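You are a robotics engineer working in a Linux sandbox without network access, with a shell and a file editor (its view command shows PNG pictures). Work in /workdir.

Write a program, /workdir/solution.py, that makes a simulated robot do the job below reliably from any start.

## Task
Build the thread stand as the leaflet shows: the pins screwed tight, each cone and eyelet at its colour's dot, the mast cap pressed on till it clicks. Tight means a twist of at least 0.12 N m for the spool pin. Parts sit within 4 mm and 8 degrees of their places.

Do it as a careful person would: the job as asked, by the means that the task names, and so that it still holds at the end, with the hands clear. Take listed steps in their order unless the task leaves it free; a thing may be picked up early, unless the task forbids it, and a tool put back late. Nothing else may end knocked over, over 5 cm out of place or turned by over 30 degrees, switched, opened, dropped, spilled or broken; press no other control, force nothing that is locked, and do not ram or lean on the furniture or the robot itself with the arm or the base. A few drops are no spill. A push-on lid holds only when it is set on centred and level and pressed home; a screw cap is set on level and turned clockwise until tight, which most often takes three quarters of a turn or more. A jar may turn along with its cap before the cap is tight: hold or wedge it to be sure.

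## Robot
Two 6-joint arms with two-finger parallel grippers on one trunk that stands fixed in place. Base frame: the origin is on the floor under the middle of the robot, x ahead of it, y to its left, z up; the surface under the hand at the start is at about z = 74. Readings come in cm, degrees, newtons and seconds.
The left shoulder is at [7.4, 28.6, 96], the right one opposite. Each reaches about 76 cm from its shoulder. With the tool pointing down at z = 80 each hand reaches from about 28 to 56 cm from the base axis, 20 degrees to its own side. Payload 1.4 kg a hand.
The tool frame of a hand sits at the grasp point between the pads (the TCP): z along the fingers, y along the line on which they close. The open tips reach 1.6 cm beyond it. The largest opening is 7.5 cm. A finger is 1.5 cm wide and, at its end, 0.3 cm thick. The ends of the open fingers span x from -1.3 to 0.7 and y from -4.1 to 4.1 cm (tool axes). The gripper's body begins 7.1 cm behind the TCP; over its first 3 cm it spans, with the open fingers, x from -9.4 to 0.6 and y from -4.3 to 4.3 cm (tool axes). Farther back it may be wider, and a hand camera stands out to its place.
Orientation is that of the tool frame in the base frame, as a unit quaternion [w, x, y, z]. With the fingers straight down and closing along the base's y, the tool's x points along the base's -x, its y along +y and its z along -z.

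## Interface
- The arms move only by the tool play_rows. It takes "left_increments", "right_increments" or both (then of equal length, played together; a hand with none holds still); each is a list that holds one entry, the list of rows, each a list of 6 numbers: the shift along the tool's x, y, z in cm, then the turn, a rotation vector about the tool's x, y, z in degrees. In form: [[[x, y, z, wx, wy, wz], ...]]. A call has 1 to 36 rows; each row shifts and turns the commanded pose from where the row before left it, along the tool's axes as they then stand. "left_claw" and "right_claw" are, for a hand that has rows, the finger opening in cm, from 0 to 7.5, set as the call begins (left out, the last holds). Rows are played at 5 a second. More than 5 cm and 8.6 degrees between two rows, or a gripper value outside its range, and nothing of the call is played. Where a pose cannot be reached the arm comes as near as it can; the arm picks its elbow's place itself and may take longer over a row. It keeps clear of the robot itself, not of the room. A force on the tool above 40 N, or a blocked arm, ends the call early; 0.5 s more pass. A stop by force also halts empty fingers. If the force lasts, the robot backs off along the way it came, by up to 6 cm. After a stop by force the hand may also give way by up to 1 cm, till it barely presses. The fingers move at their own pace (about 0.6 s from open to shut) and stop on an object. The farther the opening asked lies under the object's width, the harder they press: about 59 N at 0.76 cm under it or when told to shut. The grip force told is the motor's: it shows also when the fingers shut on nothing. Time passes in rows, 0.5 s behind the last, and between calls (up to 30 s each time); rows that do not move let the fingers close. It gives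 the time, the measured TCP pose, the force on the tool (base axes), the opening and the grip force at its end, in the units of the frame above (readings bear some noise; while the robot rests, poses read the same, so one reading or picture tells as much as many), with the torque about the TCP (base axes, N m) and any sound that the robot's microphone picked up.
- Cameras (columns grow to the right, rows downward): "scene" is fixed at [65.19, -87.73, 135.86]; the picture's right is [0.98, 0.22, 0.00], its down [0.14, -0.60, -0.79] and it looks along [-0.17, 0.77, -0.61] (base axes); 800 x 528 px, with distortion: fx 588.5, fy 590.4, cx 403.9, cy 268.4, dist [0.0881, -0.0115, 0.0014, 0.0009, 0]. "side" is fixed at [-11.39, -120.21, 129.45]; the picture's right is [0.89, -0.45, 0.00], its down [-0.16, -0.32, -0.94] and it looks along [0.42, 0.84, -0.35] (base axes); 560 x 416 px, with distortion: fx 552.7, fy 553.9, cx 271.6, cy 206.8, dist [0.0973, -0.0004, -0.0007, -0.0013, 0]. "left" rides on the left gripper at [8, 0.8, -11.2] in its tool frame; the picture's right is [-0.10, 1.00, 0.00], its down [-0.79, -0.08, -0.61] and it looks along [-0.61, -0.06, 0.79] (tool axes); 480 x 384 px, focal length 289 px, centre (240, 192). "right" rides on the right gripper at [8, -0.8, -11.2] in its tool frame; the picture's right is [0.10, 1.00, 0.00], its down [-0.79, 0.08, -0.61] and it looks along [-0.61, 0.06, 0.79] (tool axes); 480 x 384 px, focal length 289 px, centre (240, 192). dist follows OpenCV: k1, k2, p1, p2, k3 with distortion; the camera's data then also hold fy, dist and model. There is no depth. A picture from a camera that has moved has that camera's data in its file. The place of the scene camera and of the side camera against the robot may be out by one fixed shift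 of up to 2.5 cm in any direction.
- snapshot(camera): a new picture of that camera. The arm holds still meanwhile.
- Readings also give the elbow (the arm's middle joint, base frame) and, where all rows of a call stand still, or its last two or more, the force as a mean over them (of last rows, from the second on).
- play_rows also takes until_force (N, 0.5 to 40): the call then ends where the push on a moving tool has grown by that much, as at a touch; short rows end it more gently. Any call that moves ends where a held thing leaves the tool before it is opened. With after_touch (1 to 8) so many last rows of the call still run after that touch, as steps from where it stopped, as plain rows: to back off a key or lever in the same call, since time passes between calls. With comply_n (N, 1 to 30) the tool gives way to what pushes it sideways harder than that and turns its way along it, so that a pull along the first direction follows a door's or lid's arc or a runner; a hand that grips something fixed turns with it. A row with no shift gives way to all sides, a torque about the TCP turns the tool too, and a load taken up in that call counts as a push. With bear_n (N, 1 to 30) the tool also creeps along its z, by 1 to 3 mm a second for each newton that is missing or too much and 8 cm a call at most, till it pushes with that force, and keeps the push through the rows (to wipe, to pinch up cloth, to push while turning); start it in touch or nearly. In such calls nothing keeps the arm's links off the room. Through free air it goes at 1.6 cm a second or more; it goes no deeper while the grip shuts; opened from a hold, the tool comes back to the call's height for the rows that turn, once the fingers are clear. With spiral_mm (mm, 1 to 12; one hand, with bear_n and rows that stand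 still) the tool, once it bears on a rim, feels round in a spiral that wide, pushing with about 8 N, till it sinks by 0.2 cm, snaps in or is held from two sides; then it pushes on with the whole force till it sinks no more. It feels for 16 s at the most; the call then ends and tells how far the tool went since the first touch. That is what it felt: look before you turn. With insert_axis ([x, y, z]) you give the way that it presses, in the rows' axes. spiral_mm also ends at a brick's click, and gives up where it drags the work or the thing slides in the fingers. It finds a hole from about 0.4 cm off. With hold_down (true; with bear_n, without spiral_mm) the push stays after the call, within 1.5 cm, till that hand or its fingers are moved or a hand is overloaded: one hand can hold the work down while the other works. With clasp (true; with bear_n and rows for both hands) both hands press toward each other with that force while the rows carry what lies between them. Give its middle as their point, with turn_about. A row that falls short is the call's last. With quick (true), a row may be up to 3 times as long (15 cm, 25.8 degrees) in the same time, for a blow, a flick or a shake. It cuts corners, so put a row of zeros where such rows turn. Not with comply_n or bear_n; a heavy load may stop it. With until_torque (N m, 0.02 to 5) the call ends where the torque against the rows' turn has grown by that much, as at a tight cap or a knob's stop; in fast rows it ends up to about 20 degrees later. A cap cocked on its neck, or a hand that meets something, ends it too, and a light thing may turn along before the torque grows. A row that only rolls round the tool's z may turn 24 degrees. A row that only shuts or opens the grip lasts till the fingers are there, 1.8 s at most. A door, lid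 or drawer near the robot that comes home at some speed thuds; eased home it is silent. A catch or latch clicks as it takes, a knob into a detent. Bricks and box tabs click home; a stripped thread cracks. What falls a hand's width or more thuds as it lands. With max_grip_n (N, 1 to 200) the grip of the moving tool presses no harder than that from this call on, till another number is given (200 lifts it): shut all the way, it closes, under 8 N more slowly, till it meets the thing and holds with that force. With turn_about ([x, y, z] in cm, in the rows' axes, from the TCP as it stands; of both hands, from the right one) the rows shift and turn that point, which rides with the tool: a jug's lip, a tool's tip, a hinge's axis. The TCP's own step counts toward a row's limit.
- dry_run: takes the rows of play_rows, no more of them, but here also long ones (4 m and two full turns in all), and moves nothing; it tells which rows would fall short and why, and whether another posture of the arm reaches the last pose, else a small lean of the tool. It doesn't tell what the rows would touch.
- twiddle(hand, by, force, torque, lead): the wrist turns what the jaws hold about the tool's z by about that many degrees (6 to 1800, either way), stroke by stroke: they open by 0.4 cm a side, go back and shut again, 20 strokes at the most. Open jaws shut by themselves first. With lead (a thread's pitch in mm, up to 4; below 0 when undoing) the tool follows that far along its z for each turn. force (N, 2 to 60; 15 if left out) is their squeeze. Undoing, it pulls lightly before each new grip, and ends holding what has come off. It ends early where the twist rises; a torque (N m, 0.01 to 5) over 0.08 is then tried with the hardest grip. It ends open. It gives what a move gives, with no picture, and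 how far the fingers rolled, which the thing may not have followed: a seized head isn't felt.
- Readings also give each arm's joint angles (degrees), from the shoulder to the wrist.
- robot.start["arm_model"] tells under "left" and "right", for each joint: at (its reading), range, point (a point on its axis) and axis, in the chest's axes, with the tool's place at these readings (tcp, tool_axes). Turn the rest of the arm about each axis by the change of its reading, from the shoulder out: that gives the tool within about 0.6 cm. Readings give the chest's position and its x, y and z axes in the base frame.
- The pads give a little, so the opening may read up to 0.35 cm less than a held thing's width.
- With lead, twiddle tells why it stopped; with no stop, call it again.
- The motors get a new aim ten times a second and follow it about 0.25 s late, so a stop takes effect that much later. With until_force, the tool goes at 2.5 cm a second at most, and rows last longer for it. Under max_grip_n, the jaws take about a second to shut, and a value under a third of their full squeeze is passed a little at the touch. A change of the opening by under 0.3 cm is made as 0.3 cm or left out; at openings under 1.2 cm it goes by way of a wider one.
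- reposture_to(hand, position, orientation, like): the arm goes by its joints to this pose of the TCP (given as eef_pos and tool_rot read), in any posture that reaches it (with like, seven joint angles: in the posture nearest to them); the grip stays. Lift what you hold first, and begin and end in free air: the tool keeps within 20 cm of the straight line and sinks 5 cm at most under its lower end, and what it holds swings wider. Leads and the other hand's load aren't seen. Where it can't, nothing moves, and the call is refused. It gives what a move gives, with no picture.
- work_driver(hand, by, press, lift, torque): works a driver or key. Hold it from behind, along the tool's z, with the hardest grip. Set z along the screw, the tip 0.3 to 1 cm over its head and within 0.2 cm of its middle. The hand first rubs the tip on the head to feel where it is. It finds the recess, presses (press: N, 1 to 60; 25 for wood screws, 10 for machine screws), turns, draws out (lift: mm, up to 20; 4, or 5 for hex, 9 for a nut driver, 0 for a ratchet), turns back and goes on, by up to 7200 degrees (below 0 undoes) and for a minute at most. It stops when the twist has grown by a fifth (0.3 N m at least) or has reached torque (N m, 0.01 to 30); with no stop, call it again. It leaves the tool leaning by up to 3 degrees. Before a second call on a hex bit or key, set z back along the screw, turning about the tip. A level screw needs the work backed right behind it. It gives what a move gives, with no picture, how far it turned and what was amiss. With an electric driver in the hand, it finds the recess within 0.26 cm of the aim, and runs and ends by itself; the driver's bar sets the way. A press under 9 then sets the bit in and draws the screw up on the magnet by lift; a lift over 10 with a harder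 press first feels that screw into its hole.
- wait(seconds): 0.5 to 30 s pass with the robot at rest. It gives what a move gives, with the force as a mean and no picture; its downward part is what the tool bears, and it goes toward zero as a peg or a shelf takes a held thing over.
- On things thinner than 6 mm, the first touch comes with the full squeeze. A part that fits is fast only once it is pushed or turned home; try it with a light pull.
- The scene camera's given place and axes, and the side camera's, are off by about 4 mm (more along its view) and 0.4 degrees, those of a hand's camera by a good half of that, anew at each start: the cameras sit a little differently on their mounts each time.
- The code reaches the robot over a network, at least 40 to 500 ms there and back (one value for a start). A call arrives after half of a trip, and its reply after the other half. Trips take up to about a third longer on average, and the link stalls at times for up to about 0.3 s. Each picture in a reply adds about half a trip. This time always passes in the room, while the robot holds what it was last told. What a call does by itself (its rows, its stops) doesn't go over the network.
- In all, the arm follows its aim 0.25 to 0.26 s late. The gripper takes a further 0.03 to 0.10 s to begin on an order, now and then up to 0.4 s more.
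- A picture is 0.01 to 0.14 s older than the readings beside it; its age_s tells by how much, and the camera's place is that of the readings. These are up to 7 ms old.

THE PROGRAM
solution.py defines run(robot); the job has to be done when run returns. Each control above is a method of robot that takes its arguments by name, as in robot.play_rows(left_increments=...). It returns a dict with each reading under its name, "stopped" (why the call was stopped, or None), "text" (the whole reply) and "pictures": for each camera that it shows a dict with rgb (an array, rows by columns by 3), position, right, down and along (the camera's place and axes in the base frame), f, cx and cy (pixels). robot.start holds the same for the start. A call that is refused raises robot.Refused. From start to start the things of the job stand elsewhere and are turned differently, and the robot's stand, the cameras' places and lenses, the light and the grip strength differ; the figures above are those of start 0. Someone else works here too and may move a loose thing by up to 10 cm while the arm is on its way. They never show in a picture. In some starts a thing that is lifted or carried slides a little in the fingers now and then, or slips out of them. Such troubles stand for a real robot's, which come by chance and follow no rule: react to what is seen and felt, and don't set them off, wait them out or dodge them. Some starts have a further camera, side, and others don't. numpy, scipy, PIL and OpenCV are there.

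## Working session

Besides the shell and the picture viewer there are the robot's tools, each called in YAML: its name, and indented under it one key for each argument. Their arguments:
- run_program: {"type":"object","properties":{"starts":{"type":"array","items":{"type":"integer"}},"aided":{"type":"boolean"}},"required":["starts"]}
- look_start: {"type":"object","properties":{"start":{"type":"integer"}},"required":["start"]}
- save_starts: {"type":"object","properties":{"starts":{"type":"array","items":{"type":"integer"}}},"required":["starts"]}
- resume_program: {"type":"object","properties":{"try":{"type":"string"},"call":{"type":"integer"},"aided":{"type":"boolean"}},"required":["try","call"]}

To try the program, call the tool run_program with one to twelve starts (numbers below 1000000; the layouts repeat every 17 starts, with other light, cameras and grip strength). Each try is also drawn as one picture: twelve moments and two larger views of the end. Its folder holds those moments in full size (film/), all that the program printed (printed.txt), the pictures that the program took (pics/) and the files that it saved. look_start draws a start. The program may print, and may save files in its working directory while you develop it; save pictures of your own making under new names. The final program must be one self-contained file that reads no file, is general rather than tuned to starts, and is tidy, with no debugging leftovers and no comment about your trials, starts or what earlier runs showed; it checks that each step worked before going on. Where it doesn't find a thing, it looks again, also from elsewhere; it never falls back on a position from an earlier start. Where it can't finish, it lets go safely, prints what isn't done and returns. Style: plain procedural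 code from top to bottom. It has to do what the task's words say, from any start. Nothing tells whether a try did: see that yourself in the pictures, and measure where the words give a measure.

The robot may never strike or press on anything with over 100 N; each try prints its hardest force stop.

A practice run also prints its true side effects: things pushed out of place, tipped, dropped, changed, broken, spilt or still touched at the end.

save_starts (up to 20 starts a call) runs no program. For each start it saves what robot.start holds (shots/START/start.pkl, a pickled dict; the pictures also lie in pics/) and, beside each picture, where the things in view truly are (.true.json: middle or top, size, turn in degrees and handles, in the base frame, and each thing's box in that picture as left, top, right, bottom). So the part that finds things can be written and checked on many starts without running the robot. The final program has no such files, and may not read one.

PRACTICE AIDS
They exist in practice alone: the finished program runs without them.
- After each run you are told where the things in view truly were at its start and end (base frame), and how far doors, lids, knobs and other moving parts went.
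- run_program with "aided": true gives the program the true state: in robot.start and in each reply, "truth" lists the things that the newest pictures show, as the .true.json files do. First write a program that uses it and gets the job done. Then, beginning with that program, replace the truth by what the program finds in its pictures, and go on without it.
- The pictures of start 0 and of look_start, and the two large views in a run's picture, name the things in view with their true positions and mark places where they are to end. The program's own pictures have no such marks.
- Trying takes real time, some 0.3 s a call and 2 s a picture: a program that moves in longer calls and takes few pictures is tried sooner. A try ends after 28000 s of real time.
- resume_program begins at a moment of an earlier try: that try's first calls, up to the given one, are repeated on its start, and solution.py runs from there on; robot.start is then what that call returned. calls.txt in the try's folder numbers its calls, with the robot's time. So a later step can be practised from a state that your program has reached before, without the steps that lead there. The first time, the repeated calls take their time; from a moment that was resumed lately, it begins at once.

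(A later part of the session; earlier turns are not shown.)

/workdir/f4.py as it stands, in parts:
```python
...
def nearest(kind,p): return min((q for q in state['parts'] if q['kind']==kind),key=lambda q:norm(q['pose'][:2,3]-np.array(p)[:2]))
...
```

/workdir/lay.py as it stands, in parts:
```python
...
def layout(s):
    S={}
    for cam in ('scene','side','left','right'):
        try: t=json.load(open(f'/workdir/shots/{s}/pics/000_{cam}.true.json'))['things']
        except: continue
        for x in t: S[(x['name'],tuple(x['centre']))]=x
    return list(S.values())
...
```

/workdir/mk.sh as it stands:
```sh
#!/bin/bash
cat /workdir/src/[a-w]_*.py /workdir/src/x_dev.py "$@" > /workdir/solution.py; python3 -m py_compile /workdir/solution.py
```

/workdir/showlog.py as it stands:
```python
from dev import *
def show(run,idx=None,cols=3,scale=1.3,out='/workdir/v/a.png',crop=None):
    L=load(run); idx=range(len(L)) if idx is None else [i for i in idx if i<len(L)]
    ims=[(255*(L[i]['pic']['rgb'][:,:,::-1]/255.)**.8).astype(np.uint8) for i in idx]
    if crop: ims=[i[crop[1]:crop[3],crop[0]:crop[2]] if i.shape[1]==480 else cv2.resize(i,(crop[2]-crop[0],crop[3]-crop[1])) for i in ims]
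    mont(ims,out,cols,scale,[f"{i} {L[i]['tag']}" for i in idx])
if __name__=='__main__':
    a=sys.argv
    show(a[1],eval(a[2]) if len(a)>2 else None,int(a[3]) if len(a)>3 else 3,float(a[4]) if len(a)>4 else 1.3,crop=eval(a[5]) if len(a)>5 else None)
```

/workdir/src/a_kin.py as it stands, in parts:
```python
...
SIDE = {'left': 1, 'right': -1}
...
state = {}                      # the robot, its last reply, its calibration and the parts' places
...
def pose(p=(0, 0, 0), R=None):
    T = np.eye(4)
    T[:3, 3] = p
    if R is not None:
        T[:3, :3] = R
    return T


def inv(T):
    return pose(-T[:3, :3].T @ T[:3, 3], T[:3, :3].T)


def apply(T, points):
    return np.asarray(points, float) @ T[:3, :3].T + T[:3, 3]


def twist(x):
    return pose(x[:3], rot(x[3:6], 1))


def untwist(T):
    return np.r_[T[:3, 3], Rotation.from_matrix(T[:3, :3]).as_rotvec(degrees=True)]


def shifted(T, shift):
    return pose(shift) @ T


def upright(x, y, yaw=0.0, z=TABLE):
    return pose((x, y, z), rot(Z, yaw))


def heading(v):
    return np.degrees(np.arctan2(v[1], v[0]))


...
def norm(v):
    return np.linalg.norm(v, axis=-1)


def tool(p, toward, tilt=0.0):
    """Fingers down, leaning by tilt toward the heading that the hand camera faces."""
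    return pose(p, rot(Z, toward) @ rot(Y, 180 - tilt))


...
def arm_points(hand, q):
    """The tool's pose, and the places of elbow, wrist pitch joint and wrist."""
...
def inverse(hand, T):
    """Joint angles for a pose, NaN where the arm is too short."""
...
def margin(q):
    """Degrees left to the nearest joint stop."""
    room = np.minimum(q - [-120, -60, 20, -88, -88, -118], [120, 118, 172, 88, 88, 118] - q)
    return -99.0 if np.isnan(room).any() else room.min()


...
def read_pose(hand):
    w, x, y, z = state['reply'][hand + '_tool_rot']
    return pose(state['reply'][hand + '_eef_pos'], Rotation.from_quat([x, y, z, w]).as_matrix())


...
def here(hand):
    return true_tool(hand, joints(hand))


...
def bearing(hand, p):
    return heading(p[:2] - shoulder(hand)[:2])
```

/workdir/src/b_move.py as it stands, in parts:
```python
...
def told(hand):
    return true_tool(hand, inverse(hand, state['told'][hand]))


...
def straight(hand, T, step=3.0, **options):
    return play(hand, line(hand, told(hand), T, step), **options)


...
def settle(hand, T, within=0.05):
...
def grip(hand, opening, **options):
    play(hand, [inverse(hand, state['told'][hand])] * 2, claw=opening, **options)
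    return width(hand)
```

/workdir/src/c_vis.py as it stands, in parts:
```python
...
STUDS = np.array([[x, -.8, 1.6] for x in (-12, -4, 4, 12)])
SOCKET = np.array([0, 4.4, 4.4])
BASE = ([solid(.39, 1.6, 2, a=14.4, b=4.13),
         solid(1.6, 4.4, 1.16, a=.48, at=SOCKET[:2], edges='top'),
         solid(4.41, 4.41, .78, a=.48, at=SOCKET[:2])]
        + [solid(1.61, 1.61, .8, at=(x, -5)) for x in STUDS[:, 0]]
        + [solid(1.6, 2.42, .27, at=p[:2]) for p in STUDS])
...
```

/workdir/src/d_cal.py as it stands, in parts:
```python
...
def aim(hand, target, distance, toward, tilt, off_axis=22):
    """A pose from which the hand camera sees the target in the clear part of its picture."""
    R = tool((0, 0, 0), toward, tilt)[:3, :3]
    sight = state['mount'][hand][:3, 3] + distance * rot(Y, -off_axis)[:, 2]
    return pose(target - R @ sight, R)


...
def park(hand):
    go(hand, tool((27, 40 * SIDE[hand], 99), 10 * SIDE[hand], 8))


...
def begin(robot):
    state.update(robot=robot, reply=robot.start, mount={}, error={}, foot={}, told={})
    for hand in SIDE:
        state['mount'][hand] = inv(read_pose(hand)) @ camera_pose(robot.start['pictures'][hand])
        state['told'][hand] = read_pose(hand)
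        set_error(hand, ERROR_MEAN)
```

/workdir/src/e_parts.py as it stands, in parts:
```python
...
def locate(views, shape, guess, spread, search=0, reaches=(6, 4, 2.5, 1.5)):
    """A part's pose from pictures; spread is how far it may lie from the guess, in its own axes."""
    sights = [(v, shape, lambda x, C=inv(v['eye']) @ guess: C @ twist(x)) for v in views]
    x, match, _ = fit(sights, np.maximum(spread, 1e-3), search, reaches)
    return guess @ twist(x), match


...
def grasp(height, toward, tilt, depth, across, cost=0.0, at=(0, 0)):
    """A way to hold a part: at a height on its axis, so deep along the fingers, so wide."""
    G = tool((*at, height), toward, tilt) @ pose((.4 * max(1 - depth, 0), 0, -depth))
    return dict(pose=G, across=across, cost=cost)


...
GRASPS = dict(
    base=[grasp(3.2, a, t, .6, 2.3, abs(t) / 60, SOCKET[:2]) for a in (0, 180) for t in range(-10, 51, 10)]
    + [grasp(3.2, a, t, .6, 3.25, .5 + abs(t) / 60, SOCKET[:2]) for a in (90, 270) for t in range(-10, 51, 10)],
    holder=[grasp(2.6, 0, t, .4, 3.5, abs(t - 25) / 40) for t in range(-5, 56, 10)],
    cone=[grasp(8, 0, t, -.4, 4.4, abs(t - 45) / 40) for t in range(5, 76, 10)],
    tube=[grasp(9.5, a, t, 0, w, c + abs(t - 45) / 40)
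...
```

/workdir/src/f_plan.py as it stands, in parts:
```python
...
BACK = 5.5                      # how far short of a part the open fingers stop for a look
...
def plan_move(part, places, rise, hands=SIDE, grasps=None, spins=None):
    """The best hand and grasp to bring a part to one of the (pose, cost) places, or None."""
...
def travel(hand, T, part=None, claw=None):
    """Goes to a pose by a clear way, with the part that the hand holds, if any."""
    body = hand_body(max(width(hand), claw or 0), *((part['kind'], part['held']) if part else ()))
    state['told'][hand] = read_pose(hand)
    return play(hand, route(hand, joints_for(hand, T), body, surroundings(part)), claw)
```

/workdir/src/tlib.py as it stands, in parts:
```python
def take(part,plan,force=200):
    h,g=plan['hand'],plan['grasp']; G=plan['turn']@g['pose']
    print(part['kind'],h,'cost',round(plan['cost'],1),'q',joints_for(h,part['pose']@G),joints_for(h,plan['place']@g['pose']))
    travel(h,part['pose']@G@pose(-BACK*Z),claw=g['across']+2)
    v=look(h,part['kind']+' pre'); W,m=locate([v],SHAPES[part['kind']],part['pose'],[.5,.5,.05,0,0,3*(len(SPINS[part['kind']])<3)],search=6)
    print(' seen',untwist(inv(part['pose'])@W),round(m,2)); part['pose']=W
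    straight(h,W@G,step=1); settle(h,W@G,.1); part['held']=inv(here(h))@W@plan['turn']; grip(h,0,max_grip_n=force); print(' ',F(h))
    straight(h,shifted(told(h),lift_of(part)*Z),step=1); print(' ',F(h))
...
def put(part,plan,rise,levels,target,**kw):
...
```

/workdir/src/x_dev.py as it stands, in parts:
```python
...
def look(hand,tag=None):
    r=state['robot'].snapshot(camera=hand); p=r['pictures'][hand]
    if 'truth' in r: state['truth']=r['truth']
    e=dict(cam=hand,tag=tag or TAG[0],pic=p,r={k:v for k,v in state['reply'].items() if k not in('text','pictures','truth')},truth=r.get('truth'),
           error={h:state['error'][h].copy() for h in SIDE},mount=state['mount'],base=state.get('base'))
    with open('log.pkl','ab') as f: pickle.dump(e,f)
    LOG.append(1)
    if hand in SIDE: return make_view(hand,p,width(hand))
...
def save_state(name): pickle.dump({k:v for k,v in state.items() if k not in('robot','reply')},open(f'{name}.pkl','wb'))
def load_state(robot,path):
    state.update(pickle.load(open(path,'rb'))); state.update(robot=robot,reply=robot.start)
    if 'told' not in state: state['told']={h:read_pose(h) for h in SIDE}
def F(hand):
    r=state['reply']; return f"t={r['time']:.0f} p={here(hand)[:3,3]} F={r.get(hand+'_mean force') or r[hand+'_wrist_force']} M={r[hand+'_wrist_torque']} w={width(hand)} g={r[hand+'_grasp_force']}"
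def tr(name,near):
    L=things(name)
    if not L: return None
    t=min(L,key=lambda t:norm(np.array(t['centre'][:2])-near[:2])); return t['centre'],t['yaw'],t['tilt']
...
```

```bash
cd /workdir && tail -3 runs/016_start15/calls.txt && cat > src/t11.py <<'E'
def run(robot):
    load_state(robot,'/workdir/runs/016_start15/s.pkl'); state['told']={k:read_pose(k) for k in SIDE}
    b=nearest('base',(0,0)); h='right'
    for goal,gs in ((upright(52.5,3,-88),GRASPS['base'][14:]),(upright(49,1,-125),GRASPS['base'][14:])):
        plan=plan_move(b,[(shifted(goal,0*Z),0)],2,[h],gs) or plan_move(b,[(b['pose'],0)],2,[h],gs)
        g=plan['grasp']; G=g['pose']; T=b['pose']@G
        travel(h,T@pose(-BACK*Z),claw=g['across']+2); straight(h,T,step=1); settle(h,T,.1); grip(h,0,max_grip_n=200); print(F(h))
        A=b['pose']; d=untwist(inv(A)@goal)
        for k in range(1,5):
            W=shifted(A@twist(d*k/4),.5*Z); straight(h,W@G,step=.6); print(k,untwist(inv(W)@here(h)@inv(G)),F(h).split(']',1)[1],tr('thread stand base',np.zeros(2)))
        state['told'][h]=read_pose(h); grip(h,g['across']+2); straight(h,told(h)@pose(-BACK*Z)); b['pose']=goal
        travel(h,aim(h,b['pose'][:3,3],32,20,15),claw=0); v=look(h,'base'); B,m=locate([v],BASE,b['pose'],[1,1,.05,0,0,2],search=25,reaches=(12,9,6,4,2.5,1.5))
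        print(B[:2,3],heading(B[:,0]),m,tr('thread stand base',np.zeros(2))); b['pose']=B; state['base']=B
E
./mk.sh src/tlib.py src/t11.py
```

```text
51 79.5 s play_rows
52 81.6 s play_rows
53 81.7 s snapshot
```

resume_program:
  try: "016_start15"
  call: 52
  aided: true

```text
start 15: the program ran to its end; ended at 121 s after 27 calls; force stops 2, the hardest at 40 N; side effects: none; picture: runs/017_start15/film.png
truly, at the start (base frame, cm): thread stand base middle [47.2, 0.0, 76.2], turned -91.0 degrees; cone holder middle [61.5, -10.2, 76.2], turned -152.0 degrees; thread cone middle [57.4, -45.2, 79.5], turned 27.0 degrees; cone holder middle [28.7, 16.1, 76.2], turned 18.0 degrees; thread cone middle [45.6, -37.9, 79.5], turned -11.0 degrees; cone holder middle [42.3, 48.1, 76.2], turned 10.0 degrees; thread cone middle [72.4, -28.5, 79.5], turned 56.0 degrees; cone holder middle [54.6, 32.9, 76.2], turned 2.0 degrees; thread cone middle [41.5, -23.0, 79.5], turned 24.0 degrees; mast tube middle [33.2, -34.0, 81.0], turned -119.0 degrees; mast extension middle [30.2, -39.6, 81.1], turned -119.0 degrees; thread guide middle [31.7, -1.7, 74.7], turned -63.0 degrees; spool pin middle [49.5, 21.3, 74.7], turned 157.0 degrees; spool pin middle [38.9, 22.5, 74.7], turned -146.0 degrees; spool pin middle [29.5, 22.9, 78.0], turned -109.0 degrees; spool pin middle [37.4, 31.0, 74.7], turned 50.0 degrees
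truly, at the end (base frame, cm): thread stand base middle [44.1, -2.3, 76.2], turned -86.0 degrees; cone holder middle [61.5, -10.2, 76.2], turned -152.0 degrees; thread cone middle [57.4, -45.2, 79.5], turned 27.0 degrees; cone holder middle [28.7, 16.1, 76.2], turned 18.0 degrees; thread cone middle [45.6, -37.9, 79.5], turned -11.0 degrees; cone holder middle [42.3, 48.1, 76.2], turned 10.0 degrees; thread cone middle [72.4, -28.5, 79.5], turned 56.0 degrees; cone holder middle [54.6, 32.9, 76.2], turned 2.0 degrees; thread cone middle [41.5, -23.0, 79.5], turned 24.0 degrees; mast tube middle [33.2, -34.0, 81.0], turned -119.0 degrees; mast extension middle [30.2, -39.6, 81.1], turned -119.0 degrees; thread guide middle [31.4, -1.7, 74.7], turned -66.0 degrees; spool pin middle [49.5, 21.3, 74.7], turned 157.0 degrees; spool pin middle [38.9, 22.5, 74.7], turned -146.0 degrees; spool pin middle [29.5, 22.9, 78.0], turned -109.0 degrees; spool pin middle [37.4, 31.0, 74.7], turned 50.0 degrees
t=89 p=[47.3  -2.17 77.47] F=[-2.22, -2.61, 0.55] M=[0.66, -0.22, 0.28] w=3.29 g=54.4
1 [ 1.41 -2.35 -0.31 -5.13 -2.39 -1.56]  F=[-10.2, -5.9, 11.6] M=[0.86, -0.13, -0.28] w=3.37 g=54.1 ([43.4, -2.3, 76.2], -88.0, 0)
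2 [  2.48  -4.54  -0.07 -10.24  -4.72  -0.69]  F=[-22.4, -19.0, 22.5] M=[2.1, -0.04, 0.09] w=3.46 g=54.2 ([43.7, -2.3, 76.2], -87.0, 0)
  stopped: stopped in row 2 (right hand): the force on the tool passed its limit at 40 N (the reading sound None
3 [  3.71  -7.05   0.25 -11.91  -4.46  -1.04]  F=[4.0, 0.5, 6.0] M=[0.93, 0.28, 0.22] w=3.44 g=54.3 ([43.7, -2.3, 76.2], -87.0, 0)
  stopped: stopped in row 13 (right hand): the force on the tool passed its limit at 40 N (the readin sound None
4 [  5.02  -8.99   0.8  -17.18  -7.85   0.07]  F=[7.2, 2.0, 5.3] M=[0.87, 0.24, 0.19] w=3.56 g=54.0 ([44.1, -2.3, 76.2], -86.0, 0)
[54.24  2.92] -88.05698063633353 0.057260554 ([44.1, -2.3, 76.2], -86.0, 0)
t=110 p=[58.11  3.02 77.53] F=[1.64, 1.17, -0.37] M=[0.01, -0.02, 0.0] w=0.0 g=37.4
1 [ 0.11 -0.04 -0.13 -0.23 -0.17  0.01]  F=[6.0, 4.6, -1.3] M=[0.01, 0.0, 0.04] w=0.0 g=37.9 ([44.1, -2.3, 76.2], -86.0, 0)
2 [ 0.15 -0.03 -0.19 -0.11 -0.46  0.33]  F=[4.8, 2.3, -1.6] M=[0.05, 0.0, 0.06] w=0.0 g=37.6 ([44.1, -2.3, 76.2], -86.0, 0)
3 [ 0.2  -0.07 -0.15 -0.31 -0.44  0.29]  F=[-7.1, -6.6, 0.9] M=[0.02, -0.02, 0.01] w=0.0 g=37.5 ([44.1, -2.3, 76.2], -86.0, 0)
4 [ 0.01  0.    0.05 -0.04 -0.25 -0.02]  F=[3.8, 3.3, -0.7] M=[0.0, 0.04, 0.05] w=0.0 g=37.9 ([44.1, -2.3, 76.2], -86.0, 0)
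[48.61  1.16] -124.99578748732914 0.014877665 ([44.1, -2.3, 76.2], -86.0, 0)
```

```bash
cd /workdir
cat > f5.py <<'E'
from lay import *
for s in range(17):
    T=layout(s); b=[t for t in T if 'base' in t['name']][0]
    B=upright(*b['centre'][:2],b['yaw']); S=apply(B,STUDS)[:,:2]; l=norm(S-[6,30]); r=norm(S-[6,-30]); m=apply(B,SOCKET)[:2]
    f=lambda n:[ (int(norm(np.array(t['centre'][:2])-[6,30])),int(norm(np.array(t['centre'][:2])-[6,-30]))) for t in T if n in t['name']]
    g=[t for t in T if 'guide' in t['name']][0]
    print(s,b['centre'][:2],b['yaw'],'L',l.round().astype(int),'R',r.round().astype(int),'sock',int(norm(m-[6,30])),int(norm(m-[6,-30])),'guide',g['centre'][:2],g['yaw'],'hold',[min(x) for x in f('holder')],'pins',[min(x) for x in f('pin')])
E
python3 f5.py; python3 lay.py >/dev/null
```

```text
0 [58.2, -10.9] 71.0 L [72 68 66 64] R [50 54 59 64] sock 62 52 guide [35.0, -18.6] -98.0 hold [31, 32, 43, 41] pins [42, 38, 49, 30]
1 [58.3, -14.3] 103.0 L [79 72 66 60] R [56 55 56 57] sock 66 50 guide [39.4, -15.5] -90.0 hold [45, 39, 38, 68] pins [43, 36, 29, 31]
2 [54.5, -8.5] -81.0 L [53 58 64 71] R [57 53 51 50] sock 64 57 guide [35.3, -8.7] 87.0 hold [32, 44, 25, 55] pins [30, 23, 25, 43]
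3 [65.5, -3.3] -81.0 L [61 65 70 76] R [69 66 64 62] sock 71 69 guide [42.6, -1.0] -90.0 hold [36, 45, 58, 62] pins [46, 42, 35, 38]
4 [52.1, 2.8] -84.0 L [47 51 55 61] R [63 58 54 51] sock 57 60 guide [37.3, -13.6] 86.0 hold [48, 33, 54, 57] pins [33, 24, 38, 42]
5 [56.0, -3.0] -87.0 L [53 57 62 67] R [62 58 54 52] sock 63 60 guide [39.8, -4.0] -67.0 hold [37, 47, 67, 62] pins [37, 38, 32, 47]
6 [59.7, -6.9] -91.0 L [59 62 67 72] R [64 60 56 54] sock 68 62 guide [40.1, -11.7] -75.0 hold [72, 45, 50, 40] pins [50, 42, 33, 30]
7 [47.7, -8.0] -94.0 L [49 53 58 64] R [54 49 44 41] sock 59 50 guide [30.1, -12.0] -124.0 hold [50, 25, 46, 58] pins [36, 26, 35, 27]
8 [54.1, -18.2] 76.0 L [76 71 67 63] R [46 49 52 57] sock 64 45 guide [34.9, -14.0] -94.0 hold [41, 69, 38, 61] pins [49, 42, 33, 24]
9 [53.0, -11.0] -90.0 L [55 59 64 70] R [56 52 49 47] sock 65 54 guide [37.6, -11.0] -90.0 hold [36, 65, 55, 35] pins [44, 42, 34, 48]
10 [51.7, -10.1] -96.0 L [54 58 63 68] R [56 51 47 44] sock 64 53 guide [26.1, -4.1] 88.0 hold [43, 68, 39, 59] pins [37, 30, 26, 28]
11 [53.3, -10.9] -87.0 L [54 59 65 71] R [55 52 49 48] sock 65 55 guide [25.4, -15.0] 99.0 hold [65, 35, 57, 24] pins [40, 41, 29, 23]
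12 [52.8, -10.1] -155.0 L [67 63 59 57] R [63 55 47 39] sock 65 51 guide [29.6, 0.2] 85.0 hold [27, 39, 52, 64] pins [36, 27, 45, 23]
13 [53.0, -11.9] -89.0 L [55 60 65 71] R [55 51 48 47] sock 66 54 guide [39.1, -14.3] 82.0 hold [62, 60, 31, 48] pins [39, 35, 35, 49]
14 [54.0, -11.6] 87.0 L [72 67 62 58] R [49 51 54 58] sock 60 47 guide [35.2, -19.2] -97.0 hold [24, 42, 59, 35] pins [44, 37, 27, 50]
15 [47.2, 0.0] -91.0 L [44 48 53 58] R [58 53 48 44] sock 54 54 guide [31.7, -1.7] -63.0 hold [58, 26, 40, 48] pins [44, 33, 24, 31]
16 [45.5, -16.2] -106.0 L [54 58 62 68] R [49 44 39 36] sock 64 45 guide [25.9, -25.8] -93.0 hold [43, 62, 48, 34] pins [36, 33, 36, 25]
```

View /workdir/v/a.png

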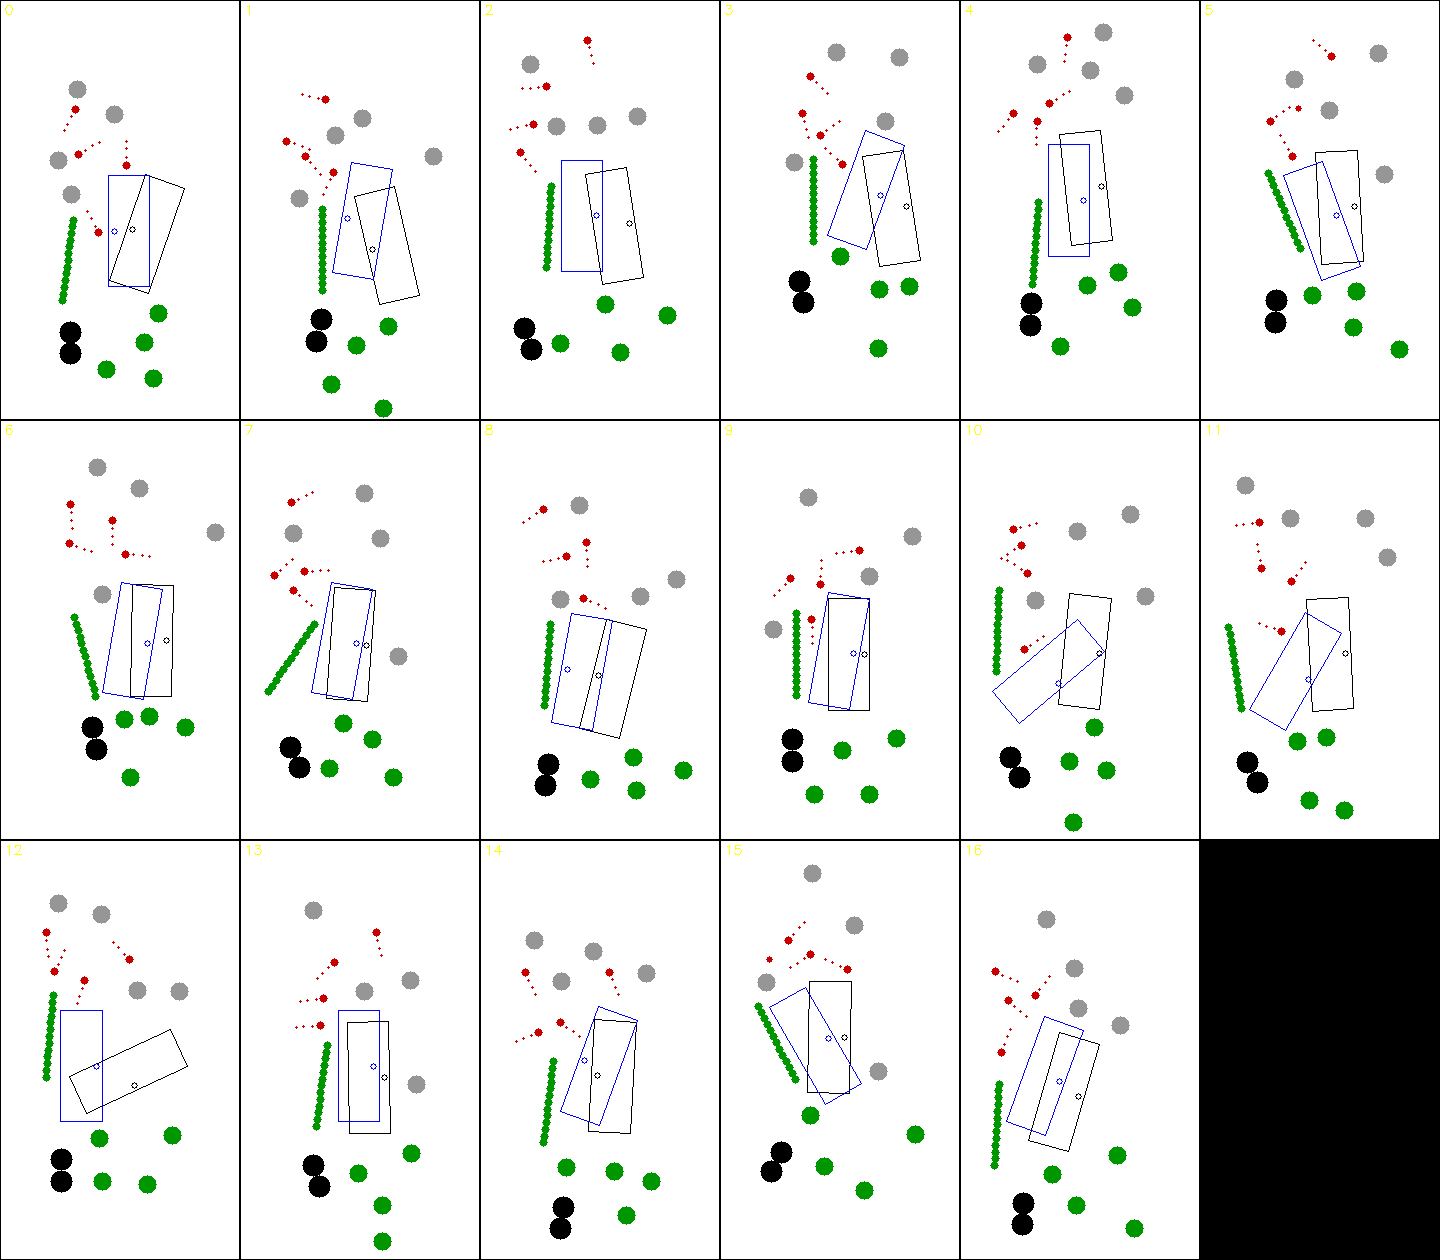

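```bash
cd /workdir && cat > src/t11.py <<'E'
def run(robot):
    load_state(robot,'/workdir/runs/016_start15/s.pkl'); state['told']={k:read_pose(k) for k in SIDE}
    b=nearest('base',(0,0)); h='right'
    for goal,gs in ((upright(52.5,3,-88),GRASPS['base'][14:]),(upright(47,1,-125),GRASPS['base'][14:])):
        plan=plan_move(b,[(shifted(goal,0*Z),0)],2,[h],gs) or plan_move(b,[(b['pose'],0)],2,[h],gs)
        g=plan['grasp']; G=g['pose']; T=b['pose']@G
        travel(h,T@pose(-BACK*Z),claw=g['across']+2); straight(h,T,step=1); settle(h,T,.1); grip(h,0,max_grip_n=200); print(F(h))
        A=b['pose']; d=untwist(inv(A)@goal)
        for k in range(0,5):
            W=shifted(A@twist(d*k/4),2.2*Z); straight(h,W@G,step=.6); print(k,untwist(inv(W)@here(h)@inv(G)),F(h).split(']',1)[1],tr('thread stand base',np.zeros(2)))
        straight(h,goal@G,step=.5)
        state['told'][h]=read_pose(h); grip(h,g['across']+2); straight(h,told(h)@pose(-BACK*Z)); b['pose']=goal
        t=tr('thread stand base',np.zeros(2)); print(t); b['pose']=upright(*t[0][:2],t[1])
E
./mk.sh src/tlib.py src/t11.py
```

```text
(no output)
```

resume_program:
  try: "016_start15"
  call: 52
  aided: true

```text
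start 15: the program ran to its end; ended at 117 s after 26 calls; force stops 0; side effects: none; picture: runs/018_start15/film.png
truly, at the start (base frame, cm): thread stand base middle [47.2, 0.0, 76.2], turned -91.0 degrees; cone holder middle [61.5, -10.2, 76.2], turned -152.0 degrees; thread cone middle [57.4, -45.2, 79.5], turned 27.0 degrees; cone holder middle [28.7, 16.1, 76.2], turned 18.0 degrees; thread cone middle [45.6, -37.9, 79.5], turned -11.0 degrees; cone holder middle [42.3, 48.1, 76.2], turned 10.0 degrees; thread cone middle [72.4, -28.5, 79.5], turned 56.0 degrees; cone holder middle [54.6, 32.9, 76.2], turned 2.0 degrees; thread cone middle [41.5, -23.0, 79.5], turned 24.0 degrees; mast tube middle [33.2, -34.0, 81.0], turned -119.0 degrees; mast extension middle [30.2, -39.6, 81.1], turned -119.0 degrees; thread guide middle [31.7, -1.7, 74.7], turned -63.0 degrees; spool pin middle [49.5, 21.3, 74.7], turned 157.0 degrees; spool pin middle [38.9, 22.5, 74.7], turned -146.0 degrees; spool pin middle [29.5, 22.9, 78.0], turned -109.0 degrees; spool pin middle [37.4, 31.0, 74.7], turned 50.0 degrees
truly, at the end (base frame, cm): thread stand base middle [45.2, -1.6, 76.2], turned -85.0 degrees; cone holder middle [61.5, -10.2, 76.2], turned -152.0 degrees; thread cone middle [57.4, -45.2, 79.5], turned 27.0 degrees; cone holder middle [28.7, 16.1, 76.2], turned 18.0 degrees; thread cone middle [45.6, -37.9, 79.5], turned -11.0 degrees; cone holder middle [42.3, 48.1, 76.2], turned 10.0 degrees; thread cone middle [72.4, -28.5, 79.5], turned 56.0 degrees; cone holder middle [54.6, 32.9, 76.2], turned 2.0 degrees; thread cone middle [41.5, -23.0, 79.5], turned 24.0 degrees; mast tube middle [33.2, -34.0, 81.0], turned -119.0 degrees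; mast extension middle [30.2, -39.6, 81.1], turned -119.0 degrees; thread guide middle [31.2, -1.8, 74.7], turned -67.0 degrees; spool pin middle [49.5, 21.3, 74.7], turned 157.0 degrees; spool pin middle [38.9, 22.5, 74.7], turned -146.0 degrees; spool pin middle [29.5, 22.9, 78.0], turned -109.0 degrees; spool pin middle [37.4, 31.0, 74.7], turned 50.0 degrees
t=89 p=[47.24 -2.22 77.43] F=[-2.34, -2.27, 0.33] M=[0.13, 0.19, 0.11] w=3.29 g=54.4
0 [ 0.13 -0.73 -1.06 -1.96  0.13 -0.55]  F=[11.1, 6.4, -18.8] M=[0.28, -0.29, 0.01] w=3.29 g=54.1 ([42.9, -2.5, 76.6], -89.0, 4)
1 [ 1.12 -2.6  -1.38 -6.55 -1.69 -0.1 ]  F=[-6.1, -11.3, -9.2] M=[1.1, 0.19, 0.21] w=3.35 g=54.2 ([43.5, -2.3, 76.2], -87.0, 1)
2 [ 1.97 -3.96 -1.33 -9.19 -3.48  0.87]  F=[-10.7, -12.0, -1.7] M=[1.0, 0.13, 0.13] w=3.4 g=54.0 ([44.3, -2.0, 76.2], -84.0, 0)
3 [  2.59  -5.08  -1.28 -11.8   -4.98   1.71]  F=[-14.9, -11.3, 3.1] M=[1.06, 0.29, 0.23] w=3.47 g=54.0 ([45.4, -1.5, 76.2], -81.0, 0)
4 [  3.03  -6.    -1.14 -14.04  -6.08   2.45]  F=[-21.2, -17.3, 8.0] M=[1.39, 0.33, 0.31] w=3.53 g=54.1 ([46.7, -0.7, 76.2], -78.0, 0)
([46.8, -0.7, 76.2], -78.0, 0)
t=107 p=[50.79  0.01 77.72] F=[-1.15, -0.24, 0.53] M=[-0.13, -0.12, -0.05] w=3.29 g=53.7
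0 [ 0.09 -0.08 -1.37 -0.14  0.17 -0.12]  F=[-3.7, -2.6, -16.7] M=[0.02, -0.31, -0.01] w=3.29 g=53.9 ([46.7, -0.7, 76.4], -78.0, 3)
1 [ 0.2  -0.94 -0.72 -2.39  0.39  3.85]  F=[12.5, 6.4, -11.6] M=[0.5, 0.27, 0.69] w=3.35 g=54.3 ([46.2, -1.0, 76.7], -80.0, 6)
2 [-0.12 -1.19 -0.81 -3.13  0.96  1.66]  F=[-10.3, -8.0, -13.8] M=[0.92, 0.11, 0.34] w=3.31 g=53.6 ([46.0, -1.1, 76.5], -81.0, 4)
3 [-0.27 -0.94 -0.97 -2.49  0.9   1.1 ]  F=[-12.4, -10.2, -16.1] M=[0.89, -0.13, 0.26] w=3.17 g=53.8 ([46.0, -1.2, 76.4], -82.0, 2)
4 [ 0.35 -1.11 -0.98 -3.19 -0.13  1.47]  F=[14.6, 10.6, -13.1] M=[0.88, -0.09, 0.32] w=3.15 g=54.1 ([45.2, -1.6, 76.2], -85.0, 0)
([45.2, -1.6, 76.2], -85.0, 0)
```

```bash
cd /workdir
cat > src/t12.py <<'E'
def run(robot):
    load_state(robot,'/workdir/runs/013_start15/s.pkl'); state['told']={k:read_pose(k) for k in SIDE}
    if not any(p['kind']=='cap' for p in state['parts']): state['parts'].append(dict(kind='cap',pose=upright(29.9,-21.5)))
    B=state['base']; M=B@pose((0,4.4,1.6)); E=nearest('extension',(0,0)); h='right'; print(E['pose'][:3,3],M[:3,3],tr('mast extension',M[:3,3]))
    p=nearest('guide',(0,0)); gs=[grasp(1.4,a,t,1,2.8,abs(t-40)/40) for a in (90,270) for t in (35,40,45)]
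    plan=plan_move(p,[(shifted(M,20.5*Z),0)],3,[h],gs)
    take(p,plan); look(h,'lifted'); put(p,plan,3,[1.6,1,.5,0,-.3],E); print(tr('thread guide',M[:3,3]))
    save_state('s1')
    p=nearest('cap',(0,0)); plan=plan_move(p,[(shifted(M,21.9*Z),0)],2,[h])
    take(p,plan); put(p,plan,2,[.9,.5,.2,0,-.3,-.6,-1,-1.5,-2,-2.5],E); print(tr('thread stand base',M[:3,3]),tr('mast extension',M[:3,3]),tr('thread guide',M[:3,3]))
    save_state('s'); print([t for t in state['truth'] if 'cap' in t['name']])
E
./mk.sh src/tlib.py src/t12.py; tail -3 runs/013_start15/calls.txt
```

```text
258 462.6 s play_rows
259 464.4 s play_rows
260 464.6 s snapshot
```

resume_program:
  try: "013_start15"
  call: 260
  aided: true

```text
start 15: the program ran to its end; ended at 532 s after 58 calls; force stops 0; side effects: none; picture: runs/019_start15/film.png
truly, at the start (base frame, cm): thread stand base middle [47.2, 0.0, 76.2], turned -91.0 degrees; cone holder middle [61.5, -10.2, 76.2], turned -152.0 degrees; thread cone middle [57.4, -45.2, 79.5], turned 27.0 degrees; cone holder middle [28.7, 16.1, 76.2], turned 18.0 degrees; thread cone middle [45.6, -37.9, 79.5], turned -11.0 degrees; cone holder middle [42.3, 48.1, 76.2], turned 10.0 degrees; thread cone middle [72.4, -28.5, 79.5], turned 56.0 degrees; cone holder middle [54.6, 32.9, 76.2], turned 2.0 degrees; thread cone middle [41.5, -23.0, 79.5], turned 24.0 degrees; mast tube middle [33.2, -34.0, 81.0], turned -119.0 degrees; mast extension middle [30.2, -39.6, 81.1], turned -119.0 degrees; thread guide middle [31.7, -1.7, 74.7], turned -63.0 degrees; spool pin middle [49.5, 21.3, 74.7], turned 157.0 degrees; spool pin middle [38.9, 22.5, 74.7], turned -146.0 degrees; spool pin middle [29.5, 22.9, 78.0], turned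 -109.0 degrees; spool pin middle [37.4, 31.0, 74.7], turned 50.0 degrees
truly, at the end (base frame, cm): thread stand base middle [47.2, 0.0, 76.2], turned -91.0 degrees; cone holder middle [61.5, -10.2, 76.2], turned -152.0 degrees; thread cone middle [46.7, 12.0, 82.8], turned 74.0 degrees; cone holder middle [28.7, 16.1, 76.2], turned 18.0 degrees; thread cone middle [45.6, -37.9, 79.5], turned -11.0 degrees; cone holder middle [42.3, 48.1, 76.2], turned 10.0 degrees; thread cone middle [72.4, -28.5, 79.5], turned 56.0 degrees; cone holder middle [46.7, 12.0, 79.2], turned -34.0 degrees; thread cone middle [41.5, -23.0, 79.5], turned 24.0 degrees; mast tube middle [51.6, -0.1, 81.8], turned -91.0 degrees; mast extension middle [51.6, -0.1, 92.0], turned -91.0 degrees; thread guide middle [31.7, -1.7, 74.7], turned -63.0 degrees; spool pin middle [49.5, 21.3, 74.7], turned 157.0 degrees; spool pin middle [38.9, 22.5, 74.7], turned -146.0 degrees; spool pin middle [46.7, 12.0, 79.6], turned -116.0 degrees; spool pin middle [37.4, 31.0, 74.7], turned 50.0 degrees
3.9, 3.8] M=[-0.06, 0.01, -0.02] w=0.0 g=39.0 {}
   1 [-0.   -0.03  0.85]  F=[-1.6, -1.3, -1.5] M=[0.03, -0.01, 0.0] w=0.0 g=39.0 {}
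   0.5 [-0.05 -0.03  0.26]  F=[3.1, 4.2, 2.8] M=[-0.03, 0.03, -0.05] w=0.0 g=39.3 {}
   0 [-0.04 -0.1  -0.2 ]  F=[4.0, 4.7, 1.7] M=[-0.02, 0.0, -0.04] w=0.0 g=39.4 {}
   -0.3 [ 0.   -0.01 -0.42]  F=[1.8, 1.7, 1.5] M=[-0.01, 0.01, -0.03] w=0.0 g=39.6 {}
([31.7, -1.7, 74.7], -63.0, 0)
cap right cost 3.4 q [ 30.11  11.12 159.34 -16.94  23.21  39.73] [33.5  40.74 49.72 54.24  1.87  4.29]
  !! right hand out of reach, approached as far as the arm can row 21 (row 21: the arm would meet the robot's body; short by 0.4 cm and 1.0 degrees)
 seen [-0.07 -0.04  0.    0.   -0.   -0.  ] 0.59
  !! right hand out of reach, approached as far as the arm can row 1 (row 1: the arm would meet the robot's body; short by 0.9 cm and 0.0 degrees)
  !! right hand out of reach, approached as far as the arm can row 1 (row 1: the arm would meet the robot's body; short by 2.3 cm and 4.0 degrees)
  !! right hand out of reach, approached as far as the arm can row 1 (row 1: the arm would meet the robot's body; short by 2.3 cm and 4.0 degrees)
  !! right hand out of reach, approached as far as the arm can row 1 (row 1: the arm would meet the robot's body; short by 2.3 cm and 4.0 degrees)
  t=506 p=[ 28.07 -19.11  84.87] F=[-0.95, -1.81, 0.05] M=[0.0, -0.02, 0.05] w=0.0 g=41.9
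  t=507 p=[ 27.54 -19.62  87.25] F=[-0.3, -0.1, -2.4] M=[0.04, -0.03, -0.02] w=0.0 g=41.6
 held [ 0.05 -0.01  0.01  0.02  0.6   0.01] 0.19
 target [0. 0. 0. 0. 0. 0.] 0.0
   0.9 [-0.08  0.02  0.86]  F=[4.3, 2.6, 3.3] M=[0.0, 0.07, 0.02] w=0.0 g=41.8 {}
   0.5 [-0.11 -0.02  0.42]  F=[5.0, 3.3, 3.8] M=[-0.01, 0.01, 0.03] w=0.0 g=41.1 {}
   0.2 [-0.03  0.    0.19]  F=[8.0, 5.1, 5.4] M=[-0.03, 0.08, -0.02] w=0.0 g=41.4 {}
   0 [-0.06 -0.03 -0.09]  F=[4.5, 2.8, 2.7] M=[-0.05, 0.05, 0.0] w=0.0 g=41.4 {}
   -0.3 [-0.1   0.06 -0.38]  F=[6.2, 4.0, 4.3] M=[-0.04, 0.09, -0.01] w=0.0 g=42.1 {}
   -0.6 [-0.09  0.   -0.67]  F=[-1.8, -1.2, -1.2] M=[-0.01, 0.0, 0.0] w=0.0 g=42.0 {}
   -1 [-0.06  0.01 -1.09]  F=[5.4, 2.9, 3.2] M=[-0.02, 0.04, 0.0] w=0.0 g=41.5 {}
   -1.5 [-0.    0.07 -1.52]  F=[3.2, 1.2, 2.3] M=[-0.06, 0.04, 0.01] w=0.0 g=41.8 {}
   -2 [-0.07  0.03 -2.04]  F=[4.1, 2.7, 1.6] M=[-0.03, 0.03, 0.0] w=0.0 g=42.1 {}
   -2.5 [-0.07  0.03 -2.54]  F=[8.3, 4.3, 3.7] M=[-0.06, 0.1, -0.03] w=0.0 g=41.5 {}
([47.2, 0.0, 76.2], -91.0, 0) ([51.6, -0.1, 92.0], -91.0, 0) ([31.7, -1.7, 74.7], -63.0, 0)
[]
```

```bash
cd /workdir && head -12 runs/019_start15/printed.txt | cut -c1-250; python3 showlog.py 019 "[0,1,2,5,6,7]" 3 1
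```

```text
[51.68 -0.08 85.7 ] [51.68 -0.08 75.6 ] ([51.6, -0.1, 92.0], -91.0, 0)
guide right cost 2.1 q [ 52.73  26.83 136.19 -20.62  15.26  20.81] [38.26 40.89 52.98 52.97 23.33 32.74]
  !! right hand out of reach, approached as far as the arm can row 14 (row 14: the arm would meet the robot's body; short by 2.0 cm and 3.0 degrees)
 seen [ 0.07  0.11  0.02  0.    0.   -0.08] 0.8
  !! right hand out of reach, approached as far as the arm can row 1 (row 1: the arm would meet the robot's body; short by 0.9 cm and 0.0 degrees)
  !! right hand out of reach, approached as far as the arm can row 1 (row 1: the arm would meet the robot's body; short by 2.4 cm and 2.0 degrees)
  !! right hand out of reach, approached as far as the arm can row 1 (row 1: the arm would meet the robot's body; short by 2.5 cm and 2.0 degrees)
  !! right hand out of reach, approached as far as the arm can row 1 (row 1: the arm would meet the robot's body; short by 2.4 cm and 2.0 degrees)
  t=474 p=[28.23 -3.46 85.05] F=[-0.44, -0.47, 0.24] M=[-0.02, 0.01, 0.0] w=0.0 g=39.7
  t=475 p=[28.02 -3.7  87.45] F=[0.2, 0.1, -2.0] M=[0.04, 0.0, -0.03] w=0.0 g=39.4
 held [ 0.04 -0.02 -0.03  0.12  0.79  0.08] 0.16
 target [0. 0. 0. 0. 0. 0.] 0.0
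```

View /workdir/v/a.png

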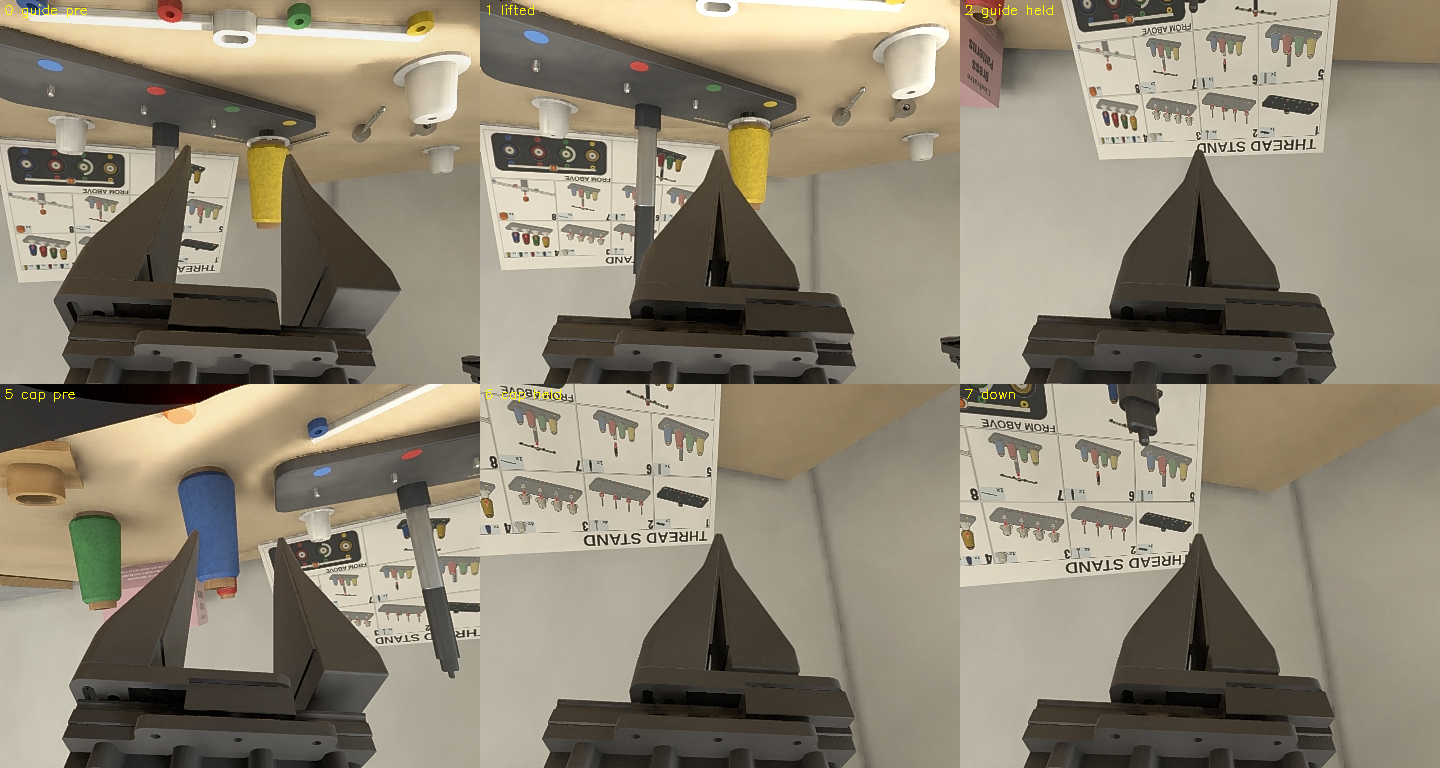

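View /workdir/shots/15/pics/000_scene.png

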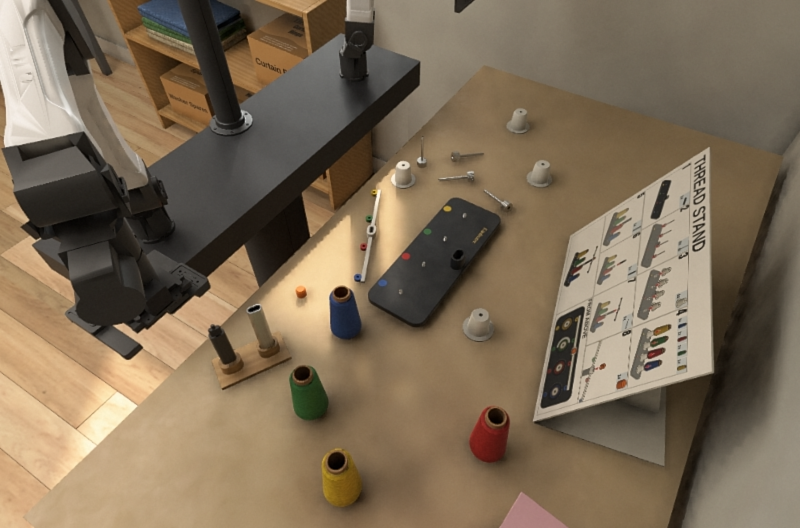

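```bash
cd /workdir && cat > src/t13.py <<'E'
def run(robot):
    begin(robot); park('left'); park('right')
    rng=np.random.default_rng(0); out=[]
    for k in range(700):
        h='right' if k%3 else 'left'
        while True:
            T=tool((rng.uniform(18,42),-SIDE[h]*rng.uniform(-50,15),rng.choice([76,77,80,84,92,100])),0,0)
            T=tool(T[:3,3],bearing(h,T[:3,3])+rng.uniform(-110,110),rng.uniform(-30,60)); q=inverse(h,T)
            if margin(q)>3 and min(arm_points(h,q)[3][0],apply(T,[8,0,-11])[0],apply(T,[-9,0,-8])[0])<26: break
        try: r=robot.dry_run(**{h+'_increments':[[untwist(inv(state['told'][h])@T).tolist()]]}); t=r['text']
        except Exception as e: t='EX '+str(e)
        if k<4: print(t[:400])
        out.append((h,T,q,t))
    pickle.dump(out,open('dry.pkl','wb'))
E
./mk.sh src/t13.py
```

```text
(no output)
```

run_program:
  starts: [15]

```text
start 15: the program ran to its end; ended at 118 s after 702 calls; force stops 0; side effects: none; picture: runs/020_start15/film.png
truly, at the start (base frame, cm): thread stand base middle [47.2, 0.0, 76.2], turned -91.0 degrees; cone holder middle [61.5, -10.2, 76.2], turned -152.0 degrees; thread cone middle [57.4, -45.2, 79.5], turned 27.0 degrees; cone holder middle [28.7, 16.1, 76.2], turned 18.0 degrees; thread cone middle [45.6, -37.9, 79.5], turned -11.0 degrees; cone holder middle [42.3, 48.1, 76.2], turned 10.0 degrees; thread cone middle [72.4, -28.5, 79.5], turned 56.0 degrees; cone holder middle [54.6, 32.9, 76.2], turned 2.0 degrees; thread cone middle [41.5, -23.0, 79.5], turned 24.0 degrees; mast tube middle [33.2, -34.0, 81.0], turned -119.0 degrees; mast extension middle [30.2, -39.6, 81.1], turned -119.0 degrees; thread guide middle [31.7, -1.7, 74.7], turned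 -63.0 degrees; spool pin middle [49.5, 21.3, 74.7], turned 157.0 degrees; spool pin middle [38.9, 22.5, 74.7], turned -146.0 degrees; spool pin middle [29.5, 22.9, 78.0], turned -109.0 degrees; spool pin middle [37.4, 31.0, 74.7], turned 50.0 degrees
truly, at the end (base frame, cm): thread stand base middle [47.2, 0.0, 76.2], turned -91.0 degrees; cone holder middle [61.5, -10.2, 76.2], turned -152.0 degrees; thread cone middle [57.4, -45.2, 79.5], turned 27.0 degrees; cone holder middle [28.7, 16.1, 76.2], turned 18.0 degrees; thread cone middle [45.6, -37.9, 79.5], turned -11.0 degrees; cone holder middle [42.3, 48.1, 76.2], turned 10.0 degrees; thread cone middle [72.4, -28.5, 79.5], turned 56.0 degrees; cone holder middle [54.6, 32.9, 76.2], turned 2.0 degrees; thread cone middle [41.5, -23.0, 79.5], turned 24.0 degrees; mast tube middle [33.2, -34.0, 81.0], turned -119.0 degrees; mast extension middle [30.2, -39.6, 81.1], turned -119.0 degrees; thread guide middle [31.7, -1.7, 74.7], turned -63.0 degrees; spool pin middle [49.5, 21.3, 74.7], turned 157.0 degrees; spool pin middle [38.9, 22.5, 74.7], turned -146.0 degrees; spool pin middle [29.5, 22.9, 78.0], turned -109.0 degrees; spool pin middle [37.4, 31.0, 74.7], turned 50.0 degrees
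every row is in reach
right hand would fall short: row 1 (row 1: the arm would meet the robot's body; short by 13.1 cm and 19.0 degrees; another posture of the arm reaches the last pose)
every row is in reach
every row is in reach
```

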